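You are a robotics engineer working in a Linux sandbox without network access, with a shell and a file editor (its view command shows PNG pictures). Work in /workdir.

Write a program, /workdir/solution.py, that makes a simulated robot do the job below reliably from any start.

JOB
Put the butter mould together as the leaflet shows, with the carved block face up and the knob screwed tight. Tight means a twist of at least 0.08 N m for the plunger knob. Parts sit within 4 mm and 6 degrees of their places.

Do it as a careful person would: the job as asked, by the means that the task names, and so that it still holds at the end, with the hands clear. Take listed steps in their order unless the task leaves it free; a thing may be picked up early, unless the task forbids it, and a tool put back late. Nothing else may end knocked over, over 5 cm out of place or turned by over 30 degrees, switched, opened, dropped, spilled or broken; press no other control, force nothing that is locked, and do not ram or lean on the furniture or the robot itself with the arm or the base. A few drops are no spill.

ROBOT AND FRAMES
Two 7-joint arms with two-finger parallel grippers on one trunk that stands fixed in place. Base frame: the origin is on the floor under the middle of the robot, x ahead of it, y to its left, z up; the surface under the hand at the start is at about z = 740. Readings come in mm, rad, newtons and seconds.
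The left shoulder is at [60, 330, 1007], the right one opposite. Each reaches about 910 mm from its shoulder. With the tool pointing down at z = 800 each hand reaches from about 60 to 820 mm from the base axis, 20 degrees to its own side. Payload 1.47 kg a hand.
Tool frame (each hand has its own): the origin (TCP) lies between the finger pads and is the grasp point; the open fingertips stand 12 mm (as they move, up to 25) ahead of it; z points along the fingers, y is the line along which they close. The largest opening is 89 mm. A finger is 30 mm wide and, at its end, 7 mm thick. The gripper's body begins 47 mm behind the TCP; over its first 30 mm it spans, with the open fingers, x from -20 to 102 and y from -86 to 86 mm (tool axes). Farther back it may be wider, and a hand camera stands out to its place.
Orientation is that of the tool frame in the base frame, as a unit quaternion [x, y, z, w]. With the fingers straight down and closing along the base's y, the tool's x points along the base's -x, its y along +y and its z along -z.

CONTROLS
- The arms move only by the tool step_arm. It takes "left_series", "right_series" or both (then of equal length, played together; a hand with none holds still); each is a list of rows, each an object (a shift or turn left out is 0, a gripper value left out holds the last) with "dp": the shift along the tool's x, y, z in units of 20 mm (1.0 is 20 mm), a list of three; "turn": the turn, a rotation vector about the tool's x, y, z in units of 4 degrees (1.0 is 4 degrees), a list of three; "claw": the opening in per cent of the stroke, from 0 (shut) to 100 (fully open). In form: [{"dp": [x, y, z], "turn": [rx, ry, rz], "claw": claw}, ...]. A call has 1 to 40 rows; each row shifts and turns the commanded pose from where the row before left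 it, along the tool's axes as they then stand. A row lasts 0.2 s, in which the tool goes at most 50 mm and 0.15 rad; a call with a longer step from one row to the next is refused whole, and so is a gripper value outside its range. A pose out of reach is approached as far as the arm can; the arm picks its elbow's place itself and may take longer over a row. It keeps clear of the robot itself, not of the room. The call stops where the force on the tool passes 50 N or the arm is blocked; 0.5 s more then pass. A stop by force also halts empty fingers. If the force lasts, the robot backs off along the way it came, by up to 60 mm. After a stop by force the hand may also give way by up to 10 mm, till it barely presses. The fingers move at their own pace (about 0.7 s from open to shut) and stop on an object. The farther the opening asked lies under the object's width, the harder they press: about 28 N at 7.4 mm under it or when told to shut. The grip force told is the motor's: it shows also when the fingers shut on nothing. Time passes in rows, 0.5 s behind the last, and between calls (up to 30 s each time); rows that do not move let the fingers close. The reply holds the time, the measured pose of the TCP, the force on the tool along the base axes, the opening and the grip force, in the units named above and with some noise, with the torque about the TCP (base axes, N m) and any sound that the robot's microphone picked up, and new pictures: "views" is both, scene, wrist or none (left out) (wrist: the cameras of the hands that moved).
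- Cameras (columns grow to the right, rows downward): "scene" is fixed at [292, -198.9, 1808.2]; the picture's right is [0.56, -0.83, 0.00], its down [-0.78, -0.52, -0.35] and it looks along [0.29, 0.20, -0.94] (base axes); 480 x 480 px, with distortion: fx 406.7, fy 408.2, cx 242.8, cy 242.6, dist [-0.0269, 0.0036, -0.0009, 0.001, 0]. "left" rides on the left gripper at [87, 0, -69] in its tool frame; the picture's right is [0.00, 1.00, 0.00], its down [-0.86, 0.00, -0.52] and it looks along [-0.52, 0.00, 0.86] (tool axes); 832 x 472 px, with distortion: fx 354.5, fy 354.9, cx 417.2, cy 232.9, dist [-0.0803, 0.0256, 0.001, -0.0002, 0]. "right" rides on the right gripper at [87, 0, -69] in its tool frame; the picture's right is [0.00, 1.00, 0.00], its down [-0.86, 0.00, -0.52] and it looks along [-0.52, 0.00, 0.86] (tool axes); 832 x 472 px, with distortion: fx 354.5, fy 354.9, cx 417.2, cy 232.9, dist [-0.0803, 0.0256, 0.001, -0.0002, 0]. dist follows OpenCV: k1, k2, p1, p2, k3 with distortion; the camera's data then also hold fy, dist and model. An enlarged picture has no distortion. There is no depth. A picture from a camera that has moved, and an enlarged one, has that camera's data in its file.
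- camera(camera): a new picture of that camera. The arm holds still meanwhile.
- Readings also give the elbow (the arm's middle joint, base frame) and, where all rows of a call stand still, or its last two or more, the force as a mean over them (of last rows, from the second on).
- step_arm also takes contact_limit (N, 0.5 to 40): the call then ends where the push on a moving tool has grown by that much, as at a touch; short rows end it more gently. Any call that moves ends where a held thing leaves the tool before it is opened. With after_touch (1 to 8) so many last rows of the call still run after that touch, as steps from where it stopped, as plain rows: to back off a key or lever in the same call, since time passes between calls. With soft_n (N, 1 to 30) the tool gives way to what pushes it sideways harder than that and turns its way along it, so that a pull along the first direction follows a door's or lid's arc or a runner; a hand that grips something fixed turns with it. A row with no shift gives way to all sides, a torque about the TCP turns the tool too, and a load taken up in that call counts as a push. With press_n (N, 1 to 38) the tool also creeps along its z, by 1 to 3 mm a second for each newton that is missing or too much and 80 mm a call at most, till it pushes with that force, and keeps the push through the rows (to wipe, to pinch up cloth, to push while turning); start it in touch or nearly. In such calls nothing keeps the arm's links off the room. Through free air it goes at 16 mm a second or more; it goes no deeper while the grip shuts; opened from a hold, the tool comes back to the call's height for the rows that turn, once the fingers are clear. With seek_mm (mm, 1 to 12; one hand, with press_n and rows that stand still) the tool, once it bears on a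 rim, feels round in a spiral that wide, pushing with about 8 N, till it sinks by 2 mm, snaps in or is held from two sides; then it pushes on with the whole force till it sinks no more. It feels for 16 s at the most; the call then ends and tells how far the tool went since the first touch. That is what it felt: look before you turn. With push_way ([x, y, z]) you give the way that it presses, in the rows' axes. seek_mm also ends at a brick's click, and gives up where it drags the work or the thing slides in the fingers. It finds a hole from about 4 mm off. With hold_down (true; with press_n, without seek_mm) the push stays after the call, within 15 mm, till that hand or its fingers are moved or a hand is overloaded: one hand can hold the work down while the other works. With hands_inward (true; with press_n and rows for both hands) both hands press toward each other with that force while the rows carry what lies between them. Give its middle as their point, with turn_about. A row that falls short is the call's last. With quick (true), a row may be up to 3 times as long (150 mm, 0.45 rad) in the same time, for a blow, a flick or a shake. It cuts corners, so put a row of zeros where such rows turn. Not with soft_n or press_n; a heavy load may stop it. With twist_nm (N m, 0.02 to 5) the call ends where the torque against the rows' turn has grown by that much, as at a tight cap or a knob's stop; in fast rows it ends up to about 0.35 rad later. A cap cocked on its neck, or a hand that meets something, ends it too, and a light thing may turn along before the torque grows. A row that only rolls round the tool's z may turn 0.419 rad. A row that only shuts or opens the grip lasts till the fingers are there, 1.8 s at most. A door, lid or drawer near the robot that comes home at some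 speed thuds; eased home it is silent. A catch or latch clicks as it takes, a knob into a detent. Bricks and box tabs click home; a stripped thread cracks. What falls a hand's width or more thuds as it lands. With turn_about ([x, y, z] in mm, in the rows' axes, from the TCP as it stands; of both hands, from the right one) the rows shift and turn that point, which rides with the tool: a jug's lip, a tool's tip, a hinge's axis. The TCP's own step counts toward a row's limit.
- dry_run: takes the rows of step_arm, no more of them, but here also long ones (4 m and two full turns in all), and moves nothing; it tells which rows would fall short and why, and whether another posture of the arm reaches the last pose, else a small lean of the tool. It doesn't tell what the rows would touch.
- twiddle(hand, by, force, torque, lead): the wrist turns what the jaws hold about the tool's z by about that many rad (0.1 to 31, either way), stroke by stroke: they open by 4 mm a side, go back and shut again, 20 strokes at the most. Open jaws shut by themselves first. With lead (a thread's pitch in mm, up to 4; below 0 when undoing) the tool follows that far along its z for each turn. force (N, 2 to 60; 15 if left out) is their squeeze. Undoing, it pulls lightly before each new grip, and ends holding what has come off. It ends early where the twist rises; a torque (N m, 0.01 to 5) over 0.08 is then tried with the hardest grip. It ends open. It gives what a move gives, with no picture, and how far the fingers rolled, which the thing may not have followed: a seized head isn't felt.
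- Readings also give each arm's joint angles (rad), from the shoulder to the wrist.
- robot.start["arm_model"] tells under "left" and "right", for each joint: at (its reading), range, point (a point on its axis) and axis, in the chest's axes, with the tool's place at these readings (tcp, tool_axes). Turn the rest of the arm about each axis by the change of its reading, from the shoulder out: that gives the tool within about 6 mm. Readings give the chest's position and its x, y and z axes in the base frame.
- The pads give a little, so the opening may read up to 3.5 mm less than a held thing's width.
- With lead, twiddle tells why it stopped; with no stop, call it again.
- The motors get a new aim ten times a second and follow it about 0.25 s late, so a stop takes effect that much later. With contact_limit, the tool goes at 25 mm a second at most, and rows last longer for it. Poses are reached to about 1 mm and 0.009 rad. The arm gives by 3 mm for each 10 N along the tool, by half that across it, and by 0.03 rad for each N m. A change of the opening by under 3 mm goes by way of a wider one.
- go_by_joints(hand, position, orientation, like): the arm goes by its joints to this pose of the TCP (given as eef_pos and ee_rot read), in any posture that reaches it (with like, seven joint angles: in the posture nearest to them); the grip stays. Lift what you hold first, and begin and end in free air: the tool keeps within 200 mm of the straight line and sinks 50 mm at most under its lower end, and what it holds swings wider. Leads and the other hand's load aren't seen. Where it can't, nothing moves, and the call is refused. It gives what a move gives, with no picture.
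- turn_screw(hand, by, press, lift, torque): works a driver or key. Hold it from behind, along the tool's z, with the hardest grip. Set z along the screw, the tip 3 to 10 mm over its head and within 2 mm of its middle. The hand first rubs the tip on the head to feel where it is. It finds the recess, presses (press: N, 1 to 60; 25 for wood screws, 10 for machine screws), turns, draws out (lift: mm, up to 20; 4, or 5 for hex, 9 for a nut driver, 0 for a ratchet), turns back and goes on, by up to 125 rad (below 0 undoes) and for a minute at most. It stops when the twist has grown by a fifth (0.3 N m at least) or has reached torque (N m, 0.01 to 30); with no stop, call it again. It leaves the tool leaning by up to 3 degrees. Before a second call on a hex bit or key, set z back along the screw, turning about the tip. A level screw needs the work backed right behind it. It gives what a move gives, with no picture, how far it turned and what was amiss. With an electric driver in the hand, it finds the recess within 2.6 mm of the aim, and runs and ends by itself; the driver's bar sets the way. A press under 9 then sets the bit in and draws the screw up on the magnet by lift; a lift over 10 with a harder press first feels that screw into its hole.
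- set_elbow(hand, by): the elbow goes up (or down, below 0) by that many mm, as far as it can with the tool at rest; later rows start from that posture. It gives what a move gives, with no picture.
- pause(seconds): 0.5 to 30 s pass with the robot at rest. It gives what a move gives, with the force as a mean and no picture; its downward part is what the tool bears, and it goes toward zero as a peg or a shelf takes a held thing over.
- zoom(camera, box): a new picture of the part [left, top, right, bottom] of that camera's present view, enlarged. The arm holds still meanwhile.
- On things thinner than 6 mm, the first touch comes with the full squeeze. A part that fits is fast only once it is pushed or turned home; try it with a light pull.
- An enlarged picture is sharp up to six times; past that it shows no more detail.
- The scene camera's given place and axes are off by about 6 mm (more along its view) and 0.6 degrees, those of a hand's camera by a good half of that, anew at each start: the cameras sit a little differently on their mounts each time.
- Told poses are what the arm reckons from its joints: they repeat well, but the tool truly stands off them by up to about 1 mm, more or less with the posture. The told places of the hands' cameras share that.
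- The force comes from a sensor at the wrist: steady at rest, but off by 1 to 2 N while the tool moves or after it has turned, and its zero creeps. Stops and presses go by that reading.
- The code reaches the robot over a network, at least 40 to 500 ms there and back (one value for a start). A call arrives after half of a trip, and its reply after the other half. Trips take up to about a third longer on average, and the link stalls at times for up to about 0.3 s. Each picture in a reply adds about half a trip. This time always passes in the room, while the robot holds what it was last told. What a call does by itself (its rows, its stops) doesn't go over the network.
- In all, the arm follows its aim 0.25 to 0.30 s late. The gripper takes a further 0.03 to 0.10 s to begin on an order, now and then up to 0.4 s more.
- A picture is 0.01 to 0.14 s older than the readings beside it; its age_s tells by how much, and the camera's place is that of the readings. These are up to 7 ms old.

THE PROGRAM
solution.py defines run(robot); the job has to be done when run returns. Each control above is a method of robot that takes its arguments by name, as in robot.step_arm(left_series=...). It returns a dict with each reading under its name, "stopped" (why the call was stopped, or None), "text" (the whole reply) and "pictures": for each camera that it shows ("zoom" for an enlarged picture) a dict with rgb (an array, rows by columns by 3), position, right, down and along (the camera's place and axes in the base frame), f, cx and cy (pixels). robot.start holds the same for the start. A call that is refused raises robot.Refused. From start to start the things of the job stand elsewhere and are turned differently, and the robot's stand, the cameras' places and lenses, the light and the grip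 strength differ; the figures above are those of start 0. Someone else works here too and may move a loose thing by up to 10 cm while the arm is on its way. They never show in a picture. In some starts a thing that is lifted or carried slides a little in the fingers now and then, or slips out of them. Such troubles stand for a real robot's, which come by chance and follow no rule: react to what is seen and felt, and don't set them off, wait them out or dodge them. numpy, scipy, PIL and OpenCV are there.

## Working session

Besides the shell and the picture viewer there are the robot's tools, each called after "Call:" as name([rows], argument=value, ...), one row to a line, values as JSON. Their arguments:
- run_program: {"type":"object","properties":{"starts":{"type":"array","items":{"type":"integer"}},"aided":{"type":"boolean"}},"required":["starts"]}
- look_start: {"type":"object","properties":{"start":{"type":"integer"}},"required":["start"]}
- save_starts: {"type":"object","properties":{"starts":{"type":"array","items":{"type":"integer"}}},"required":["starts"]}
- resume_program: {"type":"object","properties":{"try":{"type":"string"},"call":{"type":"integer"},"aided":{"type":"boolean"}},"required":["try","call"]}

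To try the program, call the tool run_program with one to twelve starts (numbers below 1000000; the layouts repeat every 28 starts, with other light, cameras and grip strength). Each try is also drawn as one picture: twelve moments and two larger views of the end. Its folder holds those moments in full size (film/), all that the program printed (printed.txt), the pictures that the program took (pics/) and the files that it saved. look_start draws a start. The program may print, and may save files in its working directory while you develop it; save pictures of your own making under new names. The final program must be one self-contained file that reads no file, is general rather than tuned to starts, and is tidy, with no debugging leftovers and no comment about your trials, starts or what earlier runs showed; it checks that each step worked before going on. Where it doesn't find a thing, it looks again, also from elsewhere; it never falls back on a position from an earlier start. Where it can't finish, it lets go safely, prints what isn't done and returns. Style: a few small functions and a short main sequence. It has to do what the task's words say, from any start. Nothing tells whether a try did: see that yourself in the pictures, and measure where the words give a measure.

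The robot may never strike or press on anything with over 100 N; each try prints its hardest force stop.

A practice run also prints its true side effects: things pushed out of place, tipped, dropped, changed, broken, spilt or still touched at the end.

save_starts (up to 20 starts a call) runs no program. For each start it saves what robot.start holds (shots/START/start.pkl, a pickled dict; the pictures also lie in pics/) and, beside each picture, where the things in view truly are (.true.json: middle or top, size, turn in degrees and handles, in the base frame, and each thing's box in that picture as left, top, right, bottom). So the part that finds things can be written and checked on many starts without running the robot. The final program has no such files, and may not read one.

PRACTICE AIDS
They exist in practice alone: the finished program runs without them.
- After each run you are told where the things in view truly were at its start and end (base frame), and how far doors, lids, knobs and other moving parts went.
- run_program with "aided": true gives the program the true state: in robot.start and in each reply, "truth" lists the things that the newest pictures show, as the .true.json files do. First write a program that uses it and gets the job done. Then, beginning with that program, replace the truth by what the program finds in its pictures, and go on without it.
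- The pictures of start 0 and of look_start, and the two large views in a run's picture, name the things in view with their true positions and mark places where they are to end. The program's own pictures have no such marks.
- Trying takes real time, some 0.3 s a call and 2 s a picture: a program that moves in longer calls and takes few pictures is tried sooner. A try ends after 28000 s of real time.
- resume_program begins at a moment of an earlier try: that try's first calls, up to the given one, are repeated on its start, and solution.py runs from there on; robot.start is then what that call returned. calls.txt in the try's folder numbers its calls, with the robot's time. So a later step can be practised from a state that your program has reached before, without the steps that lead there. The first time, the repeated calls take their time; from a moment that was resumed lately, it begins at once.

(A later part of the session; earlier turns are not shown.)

```bash
cd /workdir && cat src/c_tumbled.py src/d_arm.py src/e_bench.py
```

```text
# ---------------------------------------------------------------- finding a part that lies anyhow

TURNS = pose(rotvec=Rotation.create_group("O").as_rotvec())


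@functools.lru_cache
def sketches(shape):
    """For 12 x 24 directions of view: some points of the shape's outline, their tangents, and its length."""
    lines, lengths = [], []
    for up, around in (np.array(list(np.ndindex(12, 24))) + 0.5) * 15 * DEG:
        eye = shape.middle + 250 * vector(np.sin(up) * np.cos(around), np.sin(up) * np.sin(around), np.cos(up))
        line = shape.outline(eye, 3)
        line = line[:2, ~shape.hides(line[0] + 0.1 * line[2], eye)]
        lines.append(line[:, (spread(40, 1)[:, 0] * line.shape[1]).astype(int)].reshape(-1, 3))
        lengths.append(line.shape[1])
    return np.float32(lines), np.array(lengths)


def stray_edges(view, others):
    """For each of eight directions, how far each pixel is from an edge of wood that nothing known explains."""
    tone = cv2.GaussianBlur(view.tone, (0, 0), 0.8)
    dx, dy = (cv2.Sobel(tone, -1, k, 1 - k) for k in (1, 0))
    direction = np.arctan2(2 * (dx * dy).sum(2), (dx * dx - dy * dy).sum(2)) / 2 + np.pi / 2
    edges = cv2.Canny(np.int16(100 * dx), np.int16(100 * dy), 80, 140, L2gradient=True)
    edges *= cv2.dilate(np.uint8(view.kind == WOOD), np.ones((5, 5)))
    points, tangents, _ = view.visible(others, [])
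    cv2.polylines(edges, np.int32(view.project(np.stack([points - 2.5 * tangents, points + 2.5 * tangents], 1)) + 0.5),
                  False, 0, 3)
    return np.array([cv2.distanceTransform(np.uint8((edges == 0) | (abs(np.sin(direction - way)) > 0.33)), cv2.DIST_L2, 3)
                     for way in spread(8, 1) * np.pi])


def reward_maps(view, distances, blur):
    """What an outline's point earns at each pixel, by its direction."""
    green = cv2.distanceTransform(np.uint8(view.kind == GREEN), cv2.DIST_L2, 3)
    rewards = 1 / (1 + (distances / blur) ** 2) - 0.15 - (green / blur - 0.5).clip(0, 1) * 0.5
    return np.pad(rewards[:, 1:-1, 1:-1], ((0, 0), (1, 1), (1, 1)))


def score(views, rewards, shape, poses):
    """How well the shape's outline at each of many poses lies on the stray edges."""
    lines, lengths = sketches(shape)
    total = np.zeros(len(poses))
    for view, reward in zip(views, rewards):
        T = np.float32(inv(view.camera) @ poses)
        eye = -(T[:, None, :3, 3] @ T[:, :3, :3])[:, 0] - shape.middle
        up, around = np.arccos(eye[:, 2] / (norm(eye) + 0.01)), np.arctan2(eye[:, 1], eye[:, 0])
        nearest = (up // (15 * DEG) * 24 + around // (15 * DEG) % 24).astype(int)
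        points, tangents = np.split(T[:, :3, :3] @ lines[nearest].swapaxes(1, 2), 2, 2)
        points = points + T[:, :3, 3:]
        along = tangents[:, :2] * points[:, 2:] - points[:, :2] * tangents[:, 2:]
        way = (np.arctan2(along[:, 1], along[:, 0]) * (8 / np.pi) + 8).astype(int) % 8
        u, v = (np.int32(at + 0.5).clip(0, size - 1) for at, size in zip(view.pixel(*points.swapaxes(0, 1)), reward.shape[::-1]))
        total += reward[way, v, u].mean(1) * lengths[nearest]
    return total


def dropped(shape, spots, heights, random):
    """Poses of the shape over these spots, turned at random, and resting on the table or on what stands there."""
    n = len(spots)
    squared = flat(0, 0, 0, random.uniform(0, 2 * np.pi, n)) @ TURNS[random.integers(24, size=n)]
    poses = pose(vector(*spots.T, 0), random.normal(size=(n, 3)) * random.choice([0, 0.2, 0.7], (n, 1))) @ squared
    poses = poses @ pose(-shape.middle)
    points = apply(np.float32(poses), np.float32(shape.sample[::4]))
    on_table = -apply(poses, np.unique(shape.points, axis=0))[..., 2].min(1)
    on_things = np.maximum(on_table, (heights[cells(points)] - points[..., 2]).max(1))
    return lifted(poses, TABLE + on_table + (on_things - on_table) * random.uniform(-0.3, 2, n).clip(0, 1))


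def climb(views, strays, shape, poses, random):
    """Improves the best of the poses by small random changes, against ever sharper edges."""
    for blur, keep in ((9, 400), (6, 200), (4, 80), (2.5, 40)):
        rewards = [reward_maps(view, stray, blur) for view, stray in zip(views, strays)]
        scores = np.concatenate([score(views, rewards, shape, some) for some in np.array_split(poses, 1 + len(poses) // 3000)])
        poses = poses[np.argsort(-scores)[:keep]]
        for _ in range(8):
            steps = random.normal(size=(keep * 16, 6)) * random.uniform(0, blur / 2, (keep * 16, 1))
            steps[::16] = 0
            tries = poses.repeat(16, 0) @ about(shape.middle, pose(steps[:, :3], steps[:, 3:] / 30))
            poses = tries[16 * np.arange(keep) + score(views, rewards, shape, tries).reshape(keep, 16).argmax(1)]
    return poses[np.argsort(-score(views, rewards, shape, poses))]


@functools.lru_cache
def flips(shape):
    """The turns about its middle after which the shape takes up much the same room, beginning with none."""
    size = np.ptp(shape.bounds, axis=0)
    turns = [T for T in TURNS if norm(abs(T[:3, :3] @ size) - size) < 10]
    return about(shape.middle, np.array(sorted(turns, key=lambda T: -T.trace())))


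def way_round(views, shape, T, others):
    """The pose of a side or the block, flipped if its notches, slots or carving then lie on clearly stronger edges."""
    if shape not in (SIDE, BLOCK):
        return T
    outer = np.isclose(shape.edges[:, :2].mean(1)[:, None], shape.bounds).sum((1, 2)) == 2
    blank, details = Shape("blank", [shape.bounds]), Shape("details", edges=shape.edges[~outer])
    marks = 3.0 * np.eye(len(flips(shape)))[0]
    for view in views:
        seen, _ = fit([view], [(blank, SAME)], T, others, (1, 1, 1, 0.7, 0.7, 0.7), pose(apply(T, shape.middle)))
        for k, U in enumerate(seen @ flips(shape)):
            points, tangents, _ = view.visible([(details, U)], [(shape, U), *others])
            if len(points):
                _, strength, offset = view.edges(points, tangents, 3)
                marks[k] += (nearest_edges(strength, offset, np.zeros(len(points)), 1)[1] - 0.25).sum()
    return T @ flips(shape)[marks.argmax()]


def foot_down(views, T):
    """An end piece's pose, turned over if its foot is at the other end. The foot has clipped corners."""
    contrast = 0
    for view in views:
        face = 6 * np.sign(apply(inv(T), view.camera[:3, 3])[1])
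        at = np.float32(view.project(apply(T, [[(x * (29.4 - inset), face, 32 + z * (32 - inset))
                                                for z in (-1, 1) for x in (-1, 1)] for inset in (1, 4)])))
        corner, inner = cv2.remap(view.tone, at[..., 0], at[..., 1], cv2.INTER_LINEAR)
        contrast += norm(corner - inner) @ (1, 1, -1, -1)
    right = T[2, 2] > 0 if lean(T) < 45 * DEG else contrast > 0
    return T if right else T @ about(END.middle, pose(rotvec=(np.pi, 0, 0)))


def doubt(shape, T, others, clutter):
    """What speaks against a pose: that it lies inside the table or other things, or by the leaflet's drawings."""
    points = apply(T, shape.core)
    buried = np.any([points[:, 2] < TABLE] + [other.contains(apply(inv(U), points)) for other, U in others], 0)
    return 3 * buried.mean() + 0.3 * clutter[cells(points)].mean()


def find(views, shape, near, others, clutter):
    """The pose of a part that has fallen or been moved near this point, and the share that agrees."""
    random, heights = np.random.default_rng(0), footprint(others)
    wood = GRID[wood_map(views) & (heights == 0)]
    spots = np.vstack([near[:2] + random.normal(size=(60000, 2)) * random.choice([20, 50], (60000, 1)),
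                       random.choice(wood, 40000) if len(wood) else wood])
    spots = spots[grown(clutter, 10)[cells(spots)] == 0]
    poses = np.concatenate([dropped(shape, some, heights, random) for some in np.array_split(spots, 20)])
    poses = climb(views, [stray_edges(view, others) for view in views], shape, poses, random)
    items = [(shape, SAME)]

    def refined(T):
        return fit(views, items, T, others, (1.5, 1.5, 1.5, 2, 2, 2), pose(apply(T, shape.middle)))

    def support(T):
        return (agreement(views, placed(T, items), others) - 0.5 - doubt(shape, T, others, clutter)).sum()

    best = max((refined(T)[0] for T in poses[[0, 1, 3, 8, 20]]), key=support)
    best = max((refined(T)[0] for T in best @ flips(shape)), key=support)
    best, share = refined(way_round(views, shape, best, others))
    return foot_down(views, best) if shape is END else best, share - doubt(shape, best, others, clutter)


# ---------------------------------------------------------------- arms

STRETCH = 640.0
OPEN = 88.8


def tool_pose(xyz, yaw, tilt=0.0):
    """Fingers down, the tool's x (the camera's side) heading yaw; with tilt the fingers point towards that side."""
    return pose(xyz, vector(0, 0, yaw)) @ pose(rotvec=(np.pi, 0, 0)) @ pose(rotvec=(0, tilt, 0))


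def rows_through(poses, opening=None):
    grip = {} if opening is None else {"claw": float(np.clip(100 * opening / OPEN, 0, 100))}
    return [{"dp": (step[:3, 3] / 20).tolist(), "turn": (rotvec(step) / (4 * DEG)).tolist(), **grip}
            for step in inv(poses[:-1]) @ poses[1:]]


class Arm:
    """One arm with its camera. It keeps the pose last ordered (aim), and the part held with its pose in the tool."""

    def __init__(self, robot, name):
        self.robot, self.name, self.reading = robot, name, robot.start
        self.shoulder = np.add(robot.start["chest position"], robot.start["arm_model"][name]["point"][1])
        self.outward = np.sign(self.shoulder[1])
        self.home = tool_pose((400, 430 * self.outward, 1030), 0)
        self.aim, self.parked, self.cramped = self.tool, False, False
        self.part, self.hold, self.width = None, SAME, 0
        self.first_view = View(self)
        self.first_view.hand, lens = [], self.first_view.lens
        axes = Rotation.from_matrix(np.c_[lens["right"], lens["down"], lens["along"]])
        self.mount = self.told_mount = inv(self.tool) @ pose(lens["position"], axes.as_rotvec())

    @property
    def tool(self):
        turn = Rotation.from_quat(self.reading[self.name + "_ee_rot"])
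        return pose(self.reading[self.name + "_eef_pos"], turn.as_rotvec())

    @property
    def opening(self):
        return self.reading[self.name + "_grip_width"]

    @property
    def holding(self):
        return self.part is not None and abs(self.opening - self.width + 1) < 4.5

    @property
    def pressed(self):
        return norm(self.reading[self.name + "_force"]) > 10

    @property
    def wound(self):
        """Whether the arm has drifted into a posture that leaves its joints little room."""
        angles = np.array(self.reading[self.name + "_joint angles"])
        return abs(angles[[0, 2, 4]]).max() > 2.1 or angles[5] < -0.3

    def call(self, control, **arguments):
        try:
            self.reading = {**self.reading, **getattr(self.robot, control)(**arguments)}
        except self.robot.Refused as refusal:
            raise Trouble(f"{control} was refused: {refusal}")
        return self.reading["stopped"] or ""

    def step(self, rows, **options):
        """Plays the rows; returns whether the touch asked for ended them."""
        for first in range(0, len(rows), 40):
            stopped = self.call("step_arm", **{self.name + "_series": rows[first:first + 40]}, **options)
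            slipped = self.part and not self.holding
            if "as much as was asked" in stopped and not slipped:
                return True
            if stopped or slipped:
                self.aim = self.tool
                raise Trouble(f"the {self.part.shape.name} slipped out" if slipped else f"the {self.name} arm {stopped}")
        return False

    def look(self):
        self.call("camera", camera=self.name)
        return View(self)

    def unrolled(self, xyz, axis):
        """The tool's pose with this place and axis when the last joint is near its middle."""
        out = unit((xyz - 247 * axis - self.shoulder) * (1, 1, 0))
        x = out - (axis - (0, 0, 1)) * (out * axis).sum(-1, keepdims=True) / (1.0001 - axis[..., 2:])
        T, y = pose(xyz), unit(np.cross(axis, x))
        T[..., :3, :3] = np.stack([np.cross(y, axis), y, axis], -1)
        return T

    def roll(self, T):
        return heading(self.unrolled(T[..., :3, 3], T[..., :3, 2]).swapaxes(-1, -2) @ T)

    def wrist(self, T):
        return self.unrolled(T[..., :3, 3], T[..., :3, 2])[..., :3, :] @ (-76, 0, -247, 1)

    def stretch(self, T):
        return norm(self.wrist(T) - self.shoulder)

    def reaches(self, T, spare=0):
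        wrist, axis = self.wrist(T), T[..., :3, 2]
        stretch, out = norm(wrist - self.shoulder), unit((wrist - self.shoulder) * (1, 1, 0))
        return ((stretch > 240) & (stretch < STRETCH - spare) & (wrist[..., 0] > 180) & (abs(self.roll(T)) < 140 * DEG)
                & (axis[..., 2] < -0.17) & ((axis * out).sum(-1) > -0.6) & (abs(np.cross(axis, out)[..., 2]) < 0.7))

    def path(self, goal, pace):
        """Poses along the straight line to the goal, turning the way that the last joint allows."""
        start = self.aim
        turn = norm(rotvec(inv(start) @ goal))
        n = int(max(norm(goal[:3, 3] - start[:3, 3]), 150 * turn) / pace) + 1
        while True:
            line = np.linspace(start, goal, n + 1)
            rolls = np.linspace(self.roll(start), self.roll(goal), n + 1)
            poses = self.unrolled(line[:, :3, 3], unit(line[:, :3, 2])) @ flat(0, 0, 0, rolls)
            if norm(rotvec(inv(poses[:-1]) @ poses[1:])).max() < 0.145:
                return poses
            n += 1 + n // 8

    def follow(self, poses, opening=None, touch=None):
        """Goes through the poses. With touch (N) it returns whether it met something on a straight way."""
        self.parked = False
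        if self.step(rows_through(poses, opening), **({"contact_limit": touch} if touch else {})):
            way = (poses[-1] - poses[0])[:3, 3]
            share = np.clip((self.tool - poses[0])[:3, 3] @ way / (way @ way), 0, 1)
            self.aim = poses[round(share * (len(poses) - 1))].copy()
            self.aim[:3, 3] = poses[0][:3, 3] + share * way
            return True
        off = inv(poses[-1]) @ self.tool
        self.aim = poses[-1] @ pose(0.5 * off[:3, 3], 0.5 * rotvec(off))
        return False

    def feel(self, goal, touch, pace=2):
        return self.follow(self.path(goal, pace), touch=touch)

    def miss(self, goal):
        off = inv(goal) @ self.tool
        return norm(off[:3, 3]) + 60 * norm(rotvec(off))

    def go(self, goal, pace=35, within=3.0):
        """Moves through free air, and makes sure that the tool arrives."""
        for again in range(3):
            if self.miss(goal) > within and not (again and self.pressed):
                self.follow(self.path(goal, pace))
        if self.miss(goal) > 6:
            self.aim, self.cramped = self.tool, True
            raise Trouble(f"the {self.name} arm fell short of its aim")

    def wipe(self, poses, force):
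        """Goes through level poses while it presses down lightly."""
        self.step(rows_through(poses), press_n=force, push_way=(-self.aim[2, :3]).tolist())
        self.aim = lifted(poses[-1], self.tool[2, 3] - poses[-1][2, 3])

    def grip(self, opening):
        self.step(rows_through(np.array([SAME] * 3), opening))

    def park(self):
        """Rests beside the work."""
        self.go(lifted(self.aim, max(0, 960 - self.aim[2, 3])), 40)
        self.go(self.home, 45, within=6)
        self.parked = True

    def unwind(self):
        """Rises, draws back, and goes to its resting place in a posture with the elbow up."""
        self.cramped = False
        for way in [(0, 0, max(0, 960 - self.aim[2, 3])), (min(0, 500 - self.aim[0, 3]), 0, 0)]:
            if any(way):
                self.follow(self.path(pose(way) @ self.aim, 20))
        self.call("go_by_joints", hand=self.name, position=self.home[:3, 3].tolist(), like=[0, -0.3, 0, 2.1, 0, 1.3, 0],
                  orientation=Rotation.from_matrix(self.home[:3, :3]).as_quat().tolist())
        self.aim, self.parked = self.home, True


@functools.lru_cache
def hand_points(opening):
    """Points on the underside of the fingers, the gripper's body and the camera, in the tool frame."""
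    tip, y, span = fingertip(opening), opening / 2, 45 + opening / 2
    layers = [(-16, 16, y, y + 8, tip), (-9, 9, y, y + 13, tip - 10), (-16, 16, y, y + 8, tip - 20),
              (-17, 17, y, y + 22, tip - 38), (-22, 22, 0, span, -45), (22, 104, 0, 45, -45),
              (-45, 104, 0, span, -80), (-50, 104, 0, 50, -130), *((-61, -48, 0, 24, z) for z in (-84, -100, -116, -132))]
    return np.array([(x, side * y, z) for x0, x1, y0, y1, z in layers for side in (-1, 1)
                     for x in np.linspace(x0, x1, 2 + int((x1 - x0) // max(12, 5 - z / 5)))
                     for y in np.linspace(y0, y1, 2 + int((y1 - y0) // max(12, 5 - z / 5)))])


def clearance(arm, heights, poses, points):
    """How far the wrist, and these points of the tool, stay over what stands under them at each pose."""
    ball = np.vstack([60 * bearing(np.arange(8) * np.pi / 4) - (0, 0, 45), (0, 0, -75)])
    points = np.concatenate([apply(poses, points), arm.wrist(poses)[:, None] + ball], 1)
    return (points[..., 2] - TABLE - heights[cells(points)]).min(1)


# ---------------------------------------------------------------- the bench

RACK = [(END, flat(0, -75, 6)), (END, flat(0, -25, 6)), (SIDE, flat(0, 25, 6, np.pi)), (SIDE, flat(0, 75, 6, np.pi))]
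SURVEY = [((600, 350, 1040), 0, 36), ((510, 310, 1060), 95, 12), ((600, 80, 1040), -23, 28), ((480, -120, 1060), -100, 15)]


class Thing:
    """A shape where it was last seen, with the parts that sit in it."""

    def __init__(self, shape, T, fitted=()):
        self.shape, self.pose, self.fitted, self.lost = shape, T, list(fitted), False

    @property
    def items(self):
        return [(self.shape, SAME), *self.fitted]


class Bench:
    """The two arms and what is known of the things on the table."""

    def __init__(self, robot):
        self.arms, self.random = [Arm(robot, name) for name in ("left", "right")], np.random.default_rng(0)
        self.things, self.base, self.rest, self.busy, self.tight = [], None, None, None, False
        self.unknown = self.clutter = None

    def others(self, *but):
        return [item for thing in self.things if not (thing in but or thing.lost) for item in placed(thing.pose, thing.items)]

    def relief(self, *but):
        """The height of what stands on each cell. A thing that is lost may be anywhere near its last place."""
        lost = [item for thing in self.things if thing.lost and thing not in but for item in placed(thing.pose, thing.items)]
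        return np.maximum(footprint(self.others(*but)), cv2.dilate(footprint(lost), np.ones((75, 75))))

    def heights(self, margin, *but, over=2.5):
        heights = grown(self.relief(*but), margin)
        return heights + over * (heights > 0)

    def nearest_arm(self, point):
        return min(self.arms, key=lambda arm: norm(point - arm.shoulder))

    def make_room(self, arm):
        for other in self.arms:
            if other is not arm and not other.parked:
                other.park()


def travel(bench, arm, goal, opening=None):
    """Up, across over what stands on the way, and down to the goal. A part is carried low, so that it cannot fall far."""
    bench.make_room(arm)
    if arm.wound and not arm.part:
        arm.unwind()
    points = hand_points(round(max(arm.opening, opening or 0)))
    if arm.part:
        points = np.vstack([points, apply(arm.hold, arm.part.shape.sample)])
    poses = arm.path(goal, 15 if arm.part else 32)
    safe = poses[:, 2, 3] + 15 - clearance(arm, bench.heights(12, arm.part, over=9), poses, points)
    safe = grey_closing(safe, 5) if arm.part else np.maximum(safe.max(), poses[:, 2, 3])
    safe[[0, -1]] = np.maximum(safe, poses[:, 2, 3])[[0, -1]]
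    rows = np.arange(len(poses))
    poses[:, 2, 3] = (safe - 30 * abs(rows[:, None] - rows)).max(1)
    arm.go(poses[0], 15)
    arm.follow(np.concatenate([[arm.aim], poses[1:]]), opening)
    arm.go(poses[-1])
    arm.go(goal, 15)


def survey(bench, offset=(0, 0, 0)):
    """Pictures of the whole table from both hands."""
    views = []
    for arm, ((x, y, z), yaw, tilt) in itertools.product(bench.arms, SURVEY):
        travel(bench, arm, tool_pose(np.add((x, y * arm.outward, z), offset), yaw * arm.outward * DEG, tilt * DEG), 10)
        views.append(arm.look())
    return views


def look_round(bench, point):
    """Pictures of a place from four sides."""
    arm, views = bench.nearest_arm(point), []
    out = (point - arm.shoulder) * (1, 1, 0)
    for yaw in np.arctan2(out[1], out[0]) + (np.array([-110, -37, 37, 110]) + bench.random.uniform(-8, 8)) * DEG:
        spot = out + 70 * bearing(yaw)
        spot = unit(spot) * np.clip(norm(spot), 380, 620)
        tilt = np.clip(31 * DEG + np.arctan(((out - spot) @ bearing(yaw) - 87) / 260), 0, 40 * DEG)
        travel(bench, arm, tool_pose((*(arm.shoulder + spot)[:2], 965), yaw, tilt), OPEN)
        views.append(arm.look())
    return views


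def map_table(views, known):
    """The cells where neither a known thing nor bare table is seen, and those of them where something else stands."""
    def patches(grid):
        return cv2.morphologyEx(np.uint8(grid), cv2.MORPH_OPEN, np.ones((9, 9)))

    wood, other, green = level(views, 0)
    unknown = (green == 0) & (grown(footprint(known), 20) == 0)
    outlines, _ = cv2.findContours(patches(green > 0), cv2.RETR_EXTERNAL, cv2.CHAIN_APPROX_SIMPLE)
    table = cv2.fillConvexPoly(np.zeros(green.shape, np.uint8), cv2.convexHull(max(outlines, key=cv2.contourArea)), 1)
    return patches(unknown), patches(unknown & (wood + other > 0) & table)


def take_stock(bench, offset):
    """Finds the parts, and whatever else stands on the table."""
    bench.things = []
    views = survey(bench, offset)
    base, _ = detect(views, wood_map(views), [(BASE, SAME)], [])
    for arm in bench.arms:
        calibrate(arm, views, [([(BASE, SAME)], base)])
    wood = wood_map(views)
    for shape in (BASE, REST, PLUNGER, BLOCK, YOKE, YOKE, KNOB):
        thing = Thing(shape, SAME, RACK if shape is REST else ())
        thing.pose, share = detect(views, wood, thing.items, bench.others())
        if share < SURE:
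            raise Trouble(f"the {shape.name} is not found")
        bench.things.append(thing)
    for arm in bench.arms:
        calibrate(arm, views, [(thing.items, thing.pose) for thing in bench.things])
    for thing in bench.things:
        thing.pose, _ = fit(views, thing.items, thing.pose, bench.others(thing), (3, 3, 0, 0, 0, 2))
    bench.base, bench.rest = bench.things[:2]
    bench.unknown, bench.clutter = map_table(views, bench.others())


def settled(shape, T):
    """The pose without the slight lean and height that a fit leaves on a thing that rests squarely."""
    k = abs(T[2, :3]).argmax()
    level_it = np.cross(T[:3, k] * np.sign(T[2, k]), (0, 0, 1))
    if norm(level_it) * norm(shape.bounds[1] - shape.middle) < 1.8:
        T = about(apply(T, shape.middle), pose(rotvec=level_it)) @ T
    low = apply(T, shape.points)[:, 2].min() - TABLE
    return lifted(T, -low) if low < 2.5 else T


def recheck(bench, views, thing):
    """The thing's best pose near its last one, and the share that agrees. What is hidden counts as unmoved."""
    others, tilt = bench.others(thing), 0 if thing.shape in (BASE, REST) else 1.5
    marks = agreement(views, placed(thing.pose, thing.items), others)
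    if len(marks) < 150 or marks.mean() > 0.8:
        return thing.pose, 1
    return refit(views, thing.items, thing.pose, others, (3, 3, 0.5 + tilt, tilt, tilt, 2))


def update(bench, views, things):
    """Checks each of these things against where it should be, and finds those that are not there."""
    shares = {}
    for thing in things:
        T, shares[thing] = (thing.pose, -1) if thing.lost else recheck(bench, views, thing)
        thing.lost = shares[thing] < 0.7
        thing.pose = thing.pose if thing.lost else settled(thing.shape, T)
    for thing in sorted((thing for thing in things if thing.lost), key=shares.get):
        others = bench.others()
        T, share = recheck(bench, views, thing) if shares[thing] > 0.3 else (thing.pose, 0)  # it may have been hidden
        if share < 0.7:
            found = (detect(views, wood_map(views), thing.items, others) if thing.shape in (BASE, REST)
                     else find(views, thing.shape, apply(thing.pose, thing.shape.middle), others, bench.clutter))
            T, share = max(found, (T, share + 0.1), key=lambda f: f[1])
        if share > SURE + 0.1:
            thing.pose, _ = fit(views, thing.items, settled(thing.shape, T), others, (2, 2, 0, 0, 0, 1))
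            thing.lost = False


def look_again(bench, point):
    """Finds out how things stand round this point, and all over the table if something is not there."""
    def close(things):
        return [thing for thing in things if thing.lost or norm((thing.pose[:3, 3] - point)[:2]) < 330]

    views = look_round(bench, point)
    update(bench, views, close([bench.base, bench.rest]))
    if not bench.base.lost:
        bench.things += [Thing(*item) for item in placed(bench.base.pose, bench.base.fitted)]
        bench.base.fitted = []
    update(bench, views, close(bench.things[2:]))
    lost = [thing for thing in bench.things if thing.lost]
    if lost:
        update(bench, survey(bench, bench.random.uniform(-20, 20, 3)), lost)
```

```bash
cd /workdir && cat src/f_hand.py src/f_shift.py
```

```text
# ---------------------------------------------------------------- handling

# A grip: the tool's pose in the part's frame before and after the fingers shut, the width held, the opening before.
Grip = collections.namedtuple("Grip", "start held width opening")
BACK = pose((0, 0, -45))


def is_clear(bench, arm, heights, poses, opening):
    """Whether the hand at each pose keeps off the table and all that stands on it."""
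    clear, points = np.ones(len(poses), bool), hand_points(round(opening))
    for some in (points[::9], points):
        clear[clear] = clearance(arm, heights, poses[clear], some) > 1.5
    clear[clear] = ~bench.clutter[cells(apply(poses[clear], points[::3]))].any(1)
    return clear


def sight_part(bench, view, part):
    """Makes sure from close by that the part lies as thought, and measures its place."""
    others = bench.others(part)
    T, share = refit([view], part.items, part.pose, others, (3, 3, 0.3, 0, 0, 2.5))
    if share < SURE:
        part.lost = True
        raise Trouble(f"the {part.shape.name} is not where it was")
    part.pose = way_round([view], part.shape, lifted(T, (part.pose - T)[2, 3]), others)
    if not np.allclose(part.pose[:3, :3], T[:3, :3]):
        raise Trouble(f"the {part.shape.name} lies another way round than it seemed")


def pick(bench, arm, part, grip):
    """Looks at the part from close by, and grips it."""
    bench.busy, name, others = part, part.shape.name, bench.others(part)
    travel(bench, arm, part.pose @ grip.start @ BACK, grip.opening)
    sight_part(bench, arm.look(), part)
    goal = part.pose @ grip.start
    arm.go(goal @ BACK)
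    if arm.feel(goal, 6, 5) and arm.miss(goal) > 4:
        arm.go(goal @ BACK, 15)
        raise Trouble(f"the fingers met something on their way to the {name}")
    arm.grip(grip.width - 9)
    arm.part, arm.width = part, grip.width
    arm.hold = inv(arm.tool) @ goal @ inv(grip.held)
    if not arm.holding:
        release(arm, grip.opening)
        raise Trouble(f"the fingers did not get the {name}")
    T, _ = fit([arm.look()], part.items, goal @ inv(grip.held), others, (1.5, 1.5, 0.7, 0.1, 0.1, 1))
    arm.hold = inv(arm.tool) @ T


def release(arm, opening):
    """Lets go of the part, and draws the hand back."""
    arm.part.pose, arm.part = arm.tool @ arm.hold, None
    arm.grip(opening)
    arm.go(arm.aim @ BACK, 10)


def refit_hold(bench, arm, view):
    """Measures how the part sits in the fingers, where it may have slid."""
    part = arm.part
    spin, nod = (2 if part.shape in kinds else 0.15 for kinds in ([PLUNGER, KNOB], [KNOB]))
    part.pose, share = refit([view], part.items, view.tool @ arm.hold, bench.others(part),
                             (2.5, 0.7, 2.5, nod, 2.5, spin), view.tool, sinks=range(0, 25, 6))
    arm.hold = inv(view.tool) @ part.pose
    return share


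def carry(bench, arm, goal):
    """Brings the held part to this pose; before it comes down, it looks whether the part has slid."""
    travel(bench, arm, lifted(goal @ inv(arm.hold), 14))
    refit_hold(bench, arm, arm.look())
    arm.go(goal @ inv(arm.hold), 6)


def set_down(bench, arm, goal):
    """Sets the held part down on the table, at this pose."""
    part = arm.part
    carry(bench, arm, lifted(goal, 10))
    arm.feel(lifted(arm.aim, -16), 3)
    release(arm, arm.width + 14)
    part.pose = goal


def spots_for(bench, arm, part, lie, held, start):
    """Free places where the hand, with this grip, can set the part down in this lie; the handiest first."""
    spots = GRID[::12, ::12].reshape(-1, 2)
    room = distance_to(bench.relief(part) + bench.unknown)
    spots = spots[(room[cells(spots)] > 40) & (norm(spots - arm.shoulder[:2]) < 760)]
    goals = (flat(*spots.T, 0)[:, None] @ flat(0, 0, 0, np.arange(18) * 20 * DEG) @ lie).reshape(-1, 4, 4)
    goals = goals[arm.reaches(goals @ held, 30) & arm.reaches(lifted(goals @ held @ BACK, 30), 30)]
    tools, gaps = goals @ held, room[cells(apply(goals, part.shape.sample[::5]))].min(1, initial=60)
    aslant = abs(np.cross(tools[:, :3, 2], unit(tools[:, :3, 3] - arm.shoulder))[:, 2])
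    cost = (norm((tools - start)[:, :2, 3]) + 40 * abs(arm.roll(tools) - arm.roll(start)) + 0.5 * abs(arm.stretch(tools) - 480)
            + 300 * aslant - 3 * gaps + bench.random.uniform(0, 30, len(goals)))
    goals = goals[gaps > 25][np.argsort(cost[gaps > 25])[:1500]]
    return goals[is_clear(bench, arm, bench.heights(15, part), goals @ held, 70)]


# ---------------------------------------------------------------- bringing a part upright and within reach

def round_clamps(height, width, face, least):
    return [(flat(0, 0, height, turn * DEG), width, face, least) for turn in range(0, 180, 30)]


# Where a part may be pinched: a frame whose y runs from pad to pad, the width, the face, the least share to cover.
ALONG_Z, ALONG_X = (np.pi / 2, 0, 0), (0, 0, np.pi / 2)
CLAMPS = {
    BLOCK: [(pose((0, 0, 8)), 51, (99, 16), 0.1), (pose((0, 0, 8), ALONG_Z), 16, (99, 51), 0.2)],
    SIDE: [(pose((0, 0, 30)), 13, (180, 60), 0.2), (pose((0, 0, 30), ALONG_Z), 60, (130, 13), 0.15)],
    END: [(pose((0, 0, 32)), 12, (59, 64), 0.15), (pose((0, 0, 32), ALONG_X), 58.8, (12, 64), 0.1),
          (pose((0, 0, 32), ALONG_Z), 64, (59, 12), 0.1)],
    YOKE: [(pose((0, 0, 41)), 16, (102, 34), 0.2), (pose((0, 0, 41), ALONG_Z), 34, (79, 16), 0.15)],
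    PLUNGER: [(pose((0, 0, 6)), 50.4, (98, 12), 0.2), (pose((0, 0, 6), ALONG_Z), 12.2, (98, 50), 0.2),
              *round_clamps(42, 24, (7, 48), 0.4)],
    KNOB: [(pose((0, 0, 19.5), ALONG_Z), 39, (18, 18), 0.5), *round_clamps(25.5, 42, (10, 10), 0.6)]}
# How a part can rest on the table: turned about its x and y (degrees), and so many regrips from upright.
SQUARE = [(0, 0, 0), (0, 90, 1), (0, -90, 1), (90, 0, 2), (-90, 0, 2), (180, 0, 2)]
LIES = {PLUNGER: [(0, 0, 0), (104, 0, 1), (-104, 0, 1), (0, 124, 2), (0, -124, 2)],
        KNOB: [(0, 0, 0), (0, 75, 1), (0, -75, 1), (75, 0, 1), (-75, 0, 1), (180, 0, 2)]}


@functools.lru_cache
def resting(shape):
    """The shape's pose in each of its lies, and the regrips that each needs."""
    x, y, regrips = np.transpose(LIES.get(shape, SQUARE))
    poses = pose(rotvec=vector(x, y, 0) * DEG) @ pose(-shape.middle)
    return lifted(poses, TABLE - apply(poses, shape.points)[..., 2].min(1)), regrips


@functools.lru_cache
def pinches(width, face, least):
    """Tool poses, in a clamp's frame, that put the pads on its face; and how weak each hold is."""
    random, n = np.random.default_rng(0), 40000
    pad = vector(*np.ix_(np.linspace(-13, 13, 7), [0], np.linspace(-38, -3, 9))).reshape(-1, 3)
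    tips = random.uniform(-1, 1, (n, 3)) * (min(face[0] / 2 + 18, 80), 0, face[1] / 2 + 18)
    poses = pose(tips, vector(0, random.uniform(-np.pi, np.pi, n), 0)) @ flat(0, 0, 0, random.integers(2, size=n) * np.pi)
    points = apply(np.float32(poses), np.float32(pad))[..., ::2]
    on = (np.array(face) / 8 + 0.5 - abs(points) / 4).clip(0, 1).prod(-1)
    share = on.sum(1) / on.sum(1).max()
    lever = norm((points * on[..., None]).sum(1) / (on.sum(1, keepdims=True) + 1e-9))
    return (poses @ pose((0, 0, -fingertip(width))))[share > least], (40 * (1 - share) + 0.7 * lever)[share > least]


def touches_hand(points, opening):
    """Whether any of the points, in the tool frame, lies in the fingers, the gripper's body or its camera."""
    return within([*fingers(round(opening)).solids, box((-46, 106), 100, (-138, -42)), box(124, 50, (-138, -80))], points).any(-1)


@functools.lru_cache
def grips(shape):
    """For each clamp its width and its grips, with their costs and the best lie in which each can set the part down."""
    found = []
    for frame, width, face, least in CLAMPS[shape]:
        held, weak = pinches(width, face, least)
        free = ~touches_hand(apply(np.float32(inv(frame @ held)), np.float32(shape.sample[::3])), width + 8)
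        held, costs = frame @ held[free], []
        for T, regrips in zip(*resting(shape)):
            tools = T @ held
            low = (tools[:, 2, :3] @ hand_points(round(width + 14)).T).min(1) + tools[:, 2, 3] - TABLE
            wrist = tools[:, 2, 3] - TABLE - 247 * tools[:, 2, 2] - 76 * np.sin(lean(tools))
            can = (low > 2) & (wrist > 85) & (tools[:, 2, 2] < -0.25)
            costs.append(np.where(can, weak[free] + (lean(tools) / DEG) ** 2 / 60 + 500 * regrips, np.inf))
        can = np.isfinite(costs).any(0)
        found.append((width, held[can], np.min(costs, 0)[can], np.argmin(costs, 0)[can]))
    return found


def takes(bench, part, T, regrips=3, margin=5, askew=0.0):
    """Ways to take the part at T and leave it under so many regrips from upright: (arm, grip, lie), the best first."""
    shape, heights, found = part.shape, bench.heights(margin, part, over=min(2.5, 2 * margin - 4)), []
    turned = about(apply(T, shape.middle), flat(0, 0, 0, askew)) @ T
    for arm, (width, held, costs, lies) in itertools.product(bench.arms, grips(shape)):
        opening = min(OPEN, width / np.cos(askew) + 36 * np.tan(abs(askew)) + 3.2 * margin)
        tools = turned @ held
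        left = np.flatnonzero((resting(shape)[1][lies] < regrips) & (tools[:, 2, 2] < -0.25))
        if askew:  # the pads must meet the part's long faces, so that it turns between them
            tips = held[left, :3] @ (0, 0, fingertip(width), 1)
            stagger = width * np.tan(abs(askew))
            left = left[(stagger < 15) & (abs(tips[:, 0]) + stagger / 2 + 12 < shape.bounds[1, 0])]
        for poses in (tools, lifted(tools, 30), tools @ BACK):
            left = left[arm.reaches(poses[left], 4)]
        for poses in (tools, tools @ pose((0, 0, -20)), tools @ BACK):
            left = left[is_clear(bench, arm, heights, poses[left], opening)]
        cost = costs[left] + (lean(tools[left]) / DEG) ** 2 / 60 + 5 * abs(arm.roll(tools[left]))
        cost += bench.random.uniform(0, 6, len(left))
        for lie in np.unique(lies[left]):
            best = (k for k in np.argsort(cost) if lies[left[k]] == lie)
            free = (k for k in itertools.islice(best, 60) if not touches_hand(apply(inv(tools[left[k]]) @ T, shape.skin[::5]), opening))
            found += [(cost[k], arm, Grip(inv(T) @ tools[left[k]], held[left[k]], width, opening), lie)
                      for k in itertools.islice(free, 2)]
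    return [way[1:] for way in sorted(found, key=lambda way: way[0])]


def plan_shift(bench, part, wanted):
    """An arm, a grip and a goal that leave the part upright where it is wanted, or a regrip nearer to that."""
    poses, regrips = resting(part.shape)
    for margin, askew in [(5, 0), (2.5, 0), *((4, turn * DEG) for turn in (-15, 15, -28, 28, -40, 40)), (1.5, 0)]:
        for arm, grip, lie in takes(bench, part, part.pose, 3, margin, askew)[:12]:
            goals = spots_for(bench, arm, part, poses[lie], grip.held, part.pose @ grip.start)
            for goal in goals[(np.arange(25) ** 2 * len(goals)) // 625] if lie and len(goals) else goals:
                if takes(bench, part, goal, regrips[lie]) if lie else wanted(goal):
                    return arm, grip, goal


def plan_drag(bench, part):
    """An arm, its pose with the shut fingertips on the part's top, and a way that leads nearer or into the open."""
    points, middle = apply(part.pose, part.shape.skin), apply(part.pose, part.shape.core).mean(0)
    top = np.r_[middle[:2], points[norm((points - middle)[:, :2]) < 12, 2].max()]
    taken, heights = bench.relief(part) + bench.unknown, bench.heights(4, part)
    ways = np.vstack([length * bearing(np.arange(18) * 20 * DEG) for length in (70, 100, 130)])
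    gaps = (distance_to(taken) - distance_to(taken == 0))[cells(np.linspace(0, ways, 12)[:, :, None] + points[::40])]
    squeeze = (gaps[0].clip(max=10) - gaps).max((0, 2))
    reach = np.min([norm((top + ways - arm.shoulder)[:, :2]) for arm in bench.arms], 0)
    cost = 5 * squeeze.clip(3) - gaps[-1].min(1).clip(max=60) + reach.clip(600) + bench.random.uniform(0, 8, len(ways))
    for way, tilt, turn, arm in itertools.product(ways[np.argsort(cost)[:15]], (10, 45), (0, -45, 45, -90, 90), bench.arms):
        yaw = np.arctan2(*(top - arm.shoulder)[1::-1]) + turn * DEG
        T = tool_pose(top - 7 * bearing(yaw), yaw, tilt * DEG) @ pose((16, 0, -fingertip(0)))
        poses = pose(np.linspace(0, way, 12)) @ T
        if arm.reaches(poses, -9 if tilt > 30 else 20).all() and is_clear(bench, arm, heights, poses, 0).all():
            return arm, T, way
    raise Trouble(f"no hand can take the {part.shape.name}")


def drag(bench, part):
    """Slides a part that is too far off or too hemmed in to be gripped."""
    arm, T, way = plan_drag(bench, part)
    travel(bench, arm, lifted(T, 12), 0)
    if arm.feel(lifted(T, -8), 3):
        arm.wipe(arm.path(pose(way) @ arm.aim, 5), 5)
        part.pose = pose(way) @ part.pose
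    arm.go(lifted(arm.aim, 40), 15)
    look_again(bench, part.pose[:3, 3])


def shift_part(bench, part, wanted):
    """Brings a part one step nearer to standing upright at a spot that passes the wanted test."""
    bench.busy = part
    plan = plan_shift(bench, part, wanted)
    if plan:
        arm, grip, goal = plan
        pick(bench, arm, part, grip)
        set_down(bench, arm, goal)
    else:
        drag(bench, part)
```

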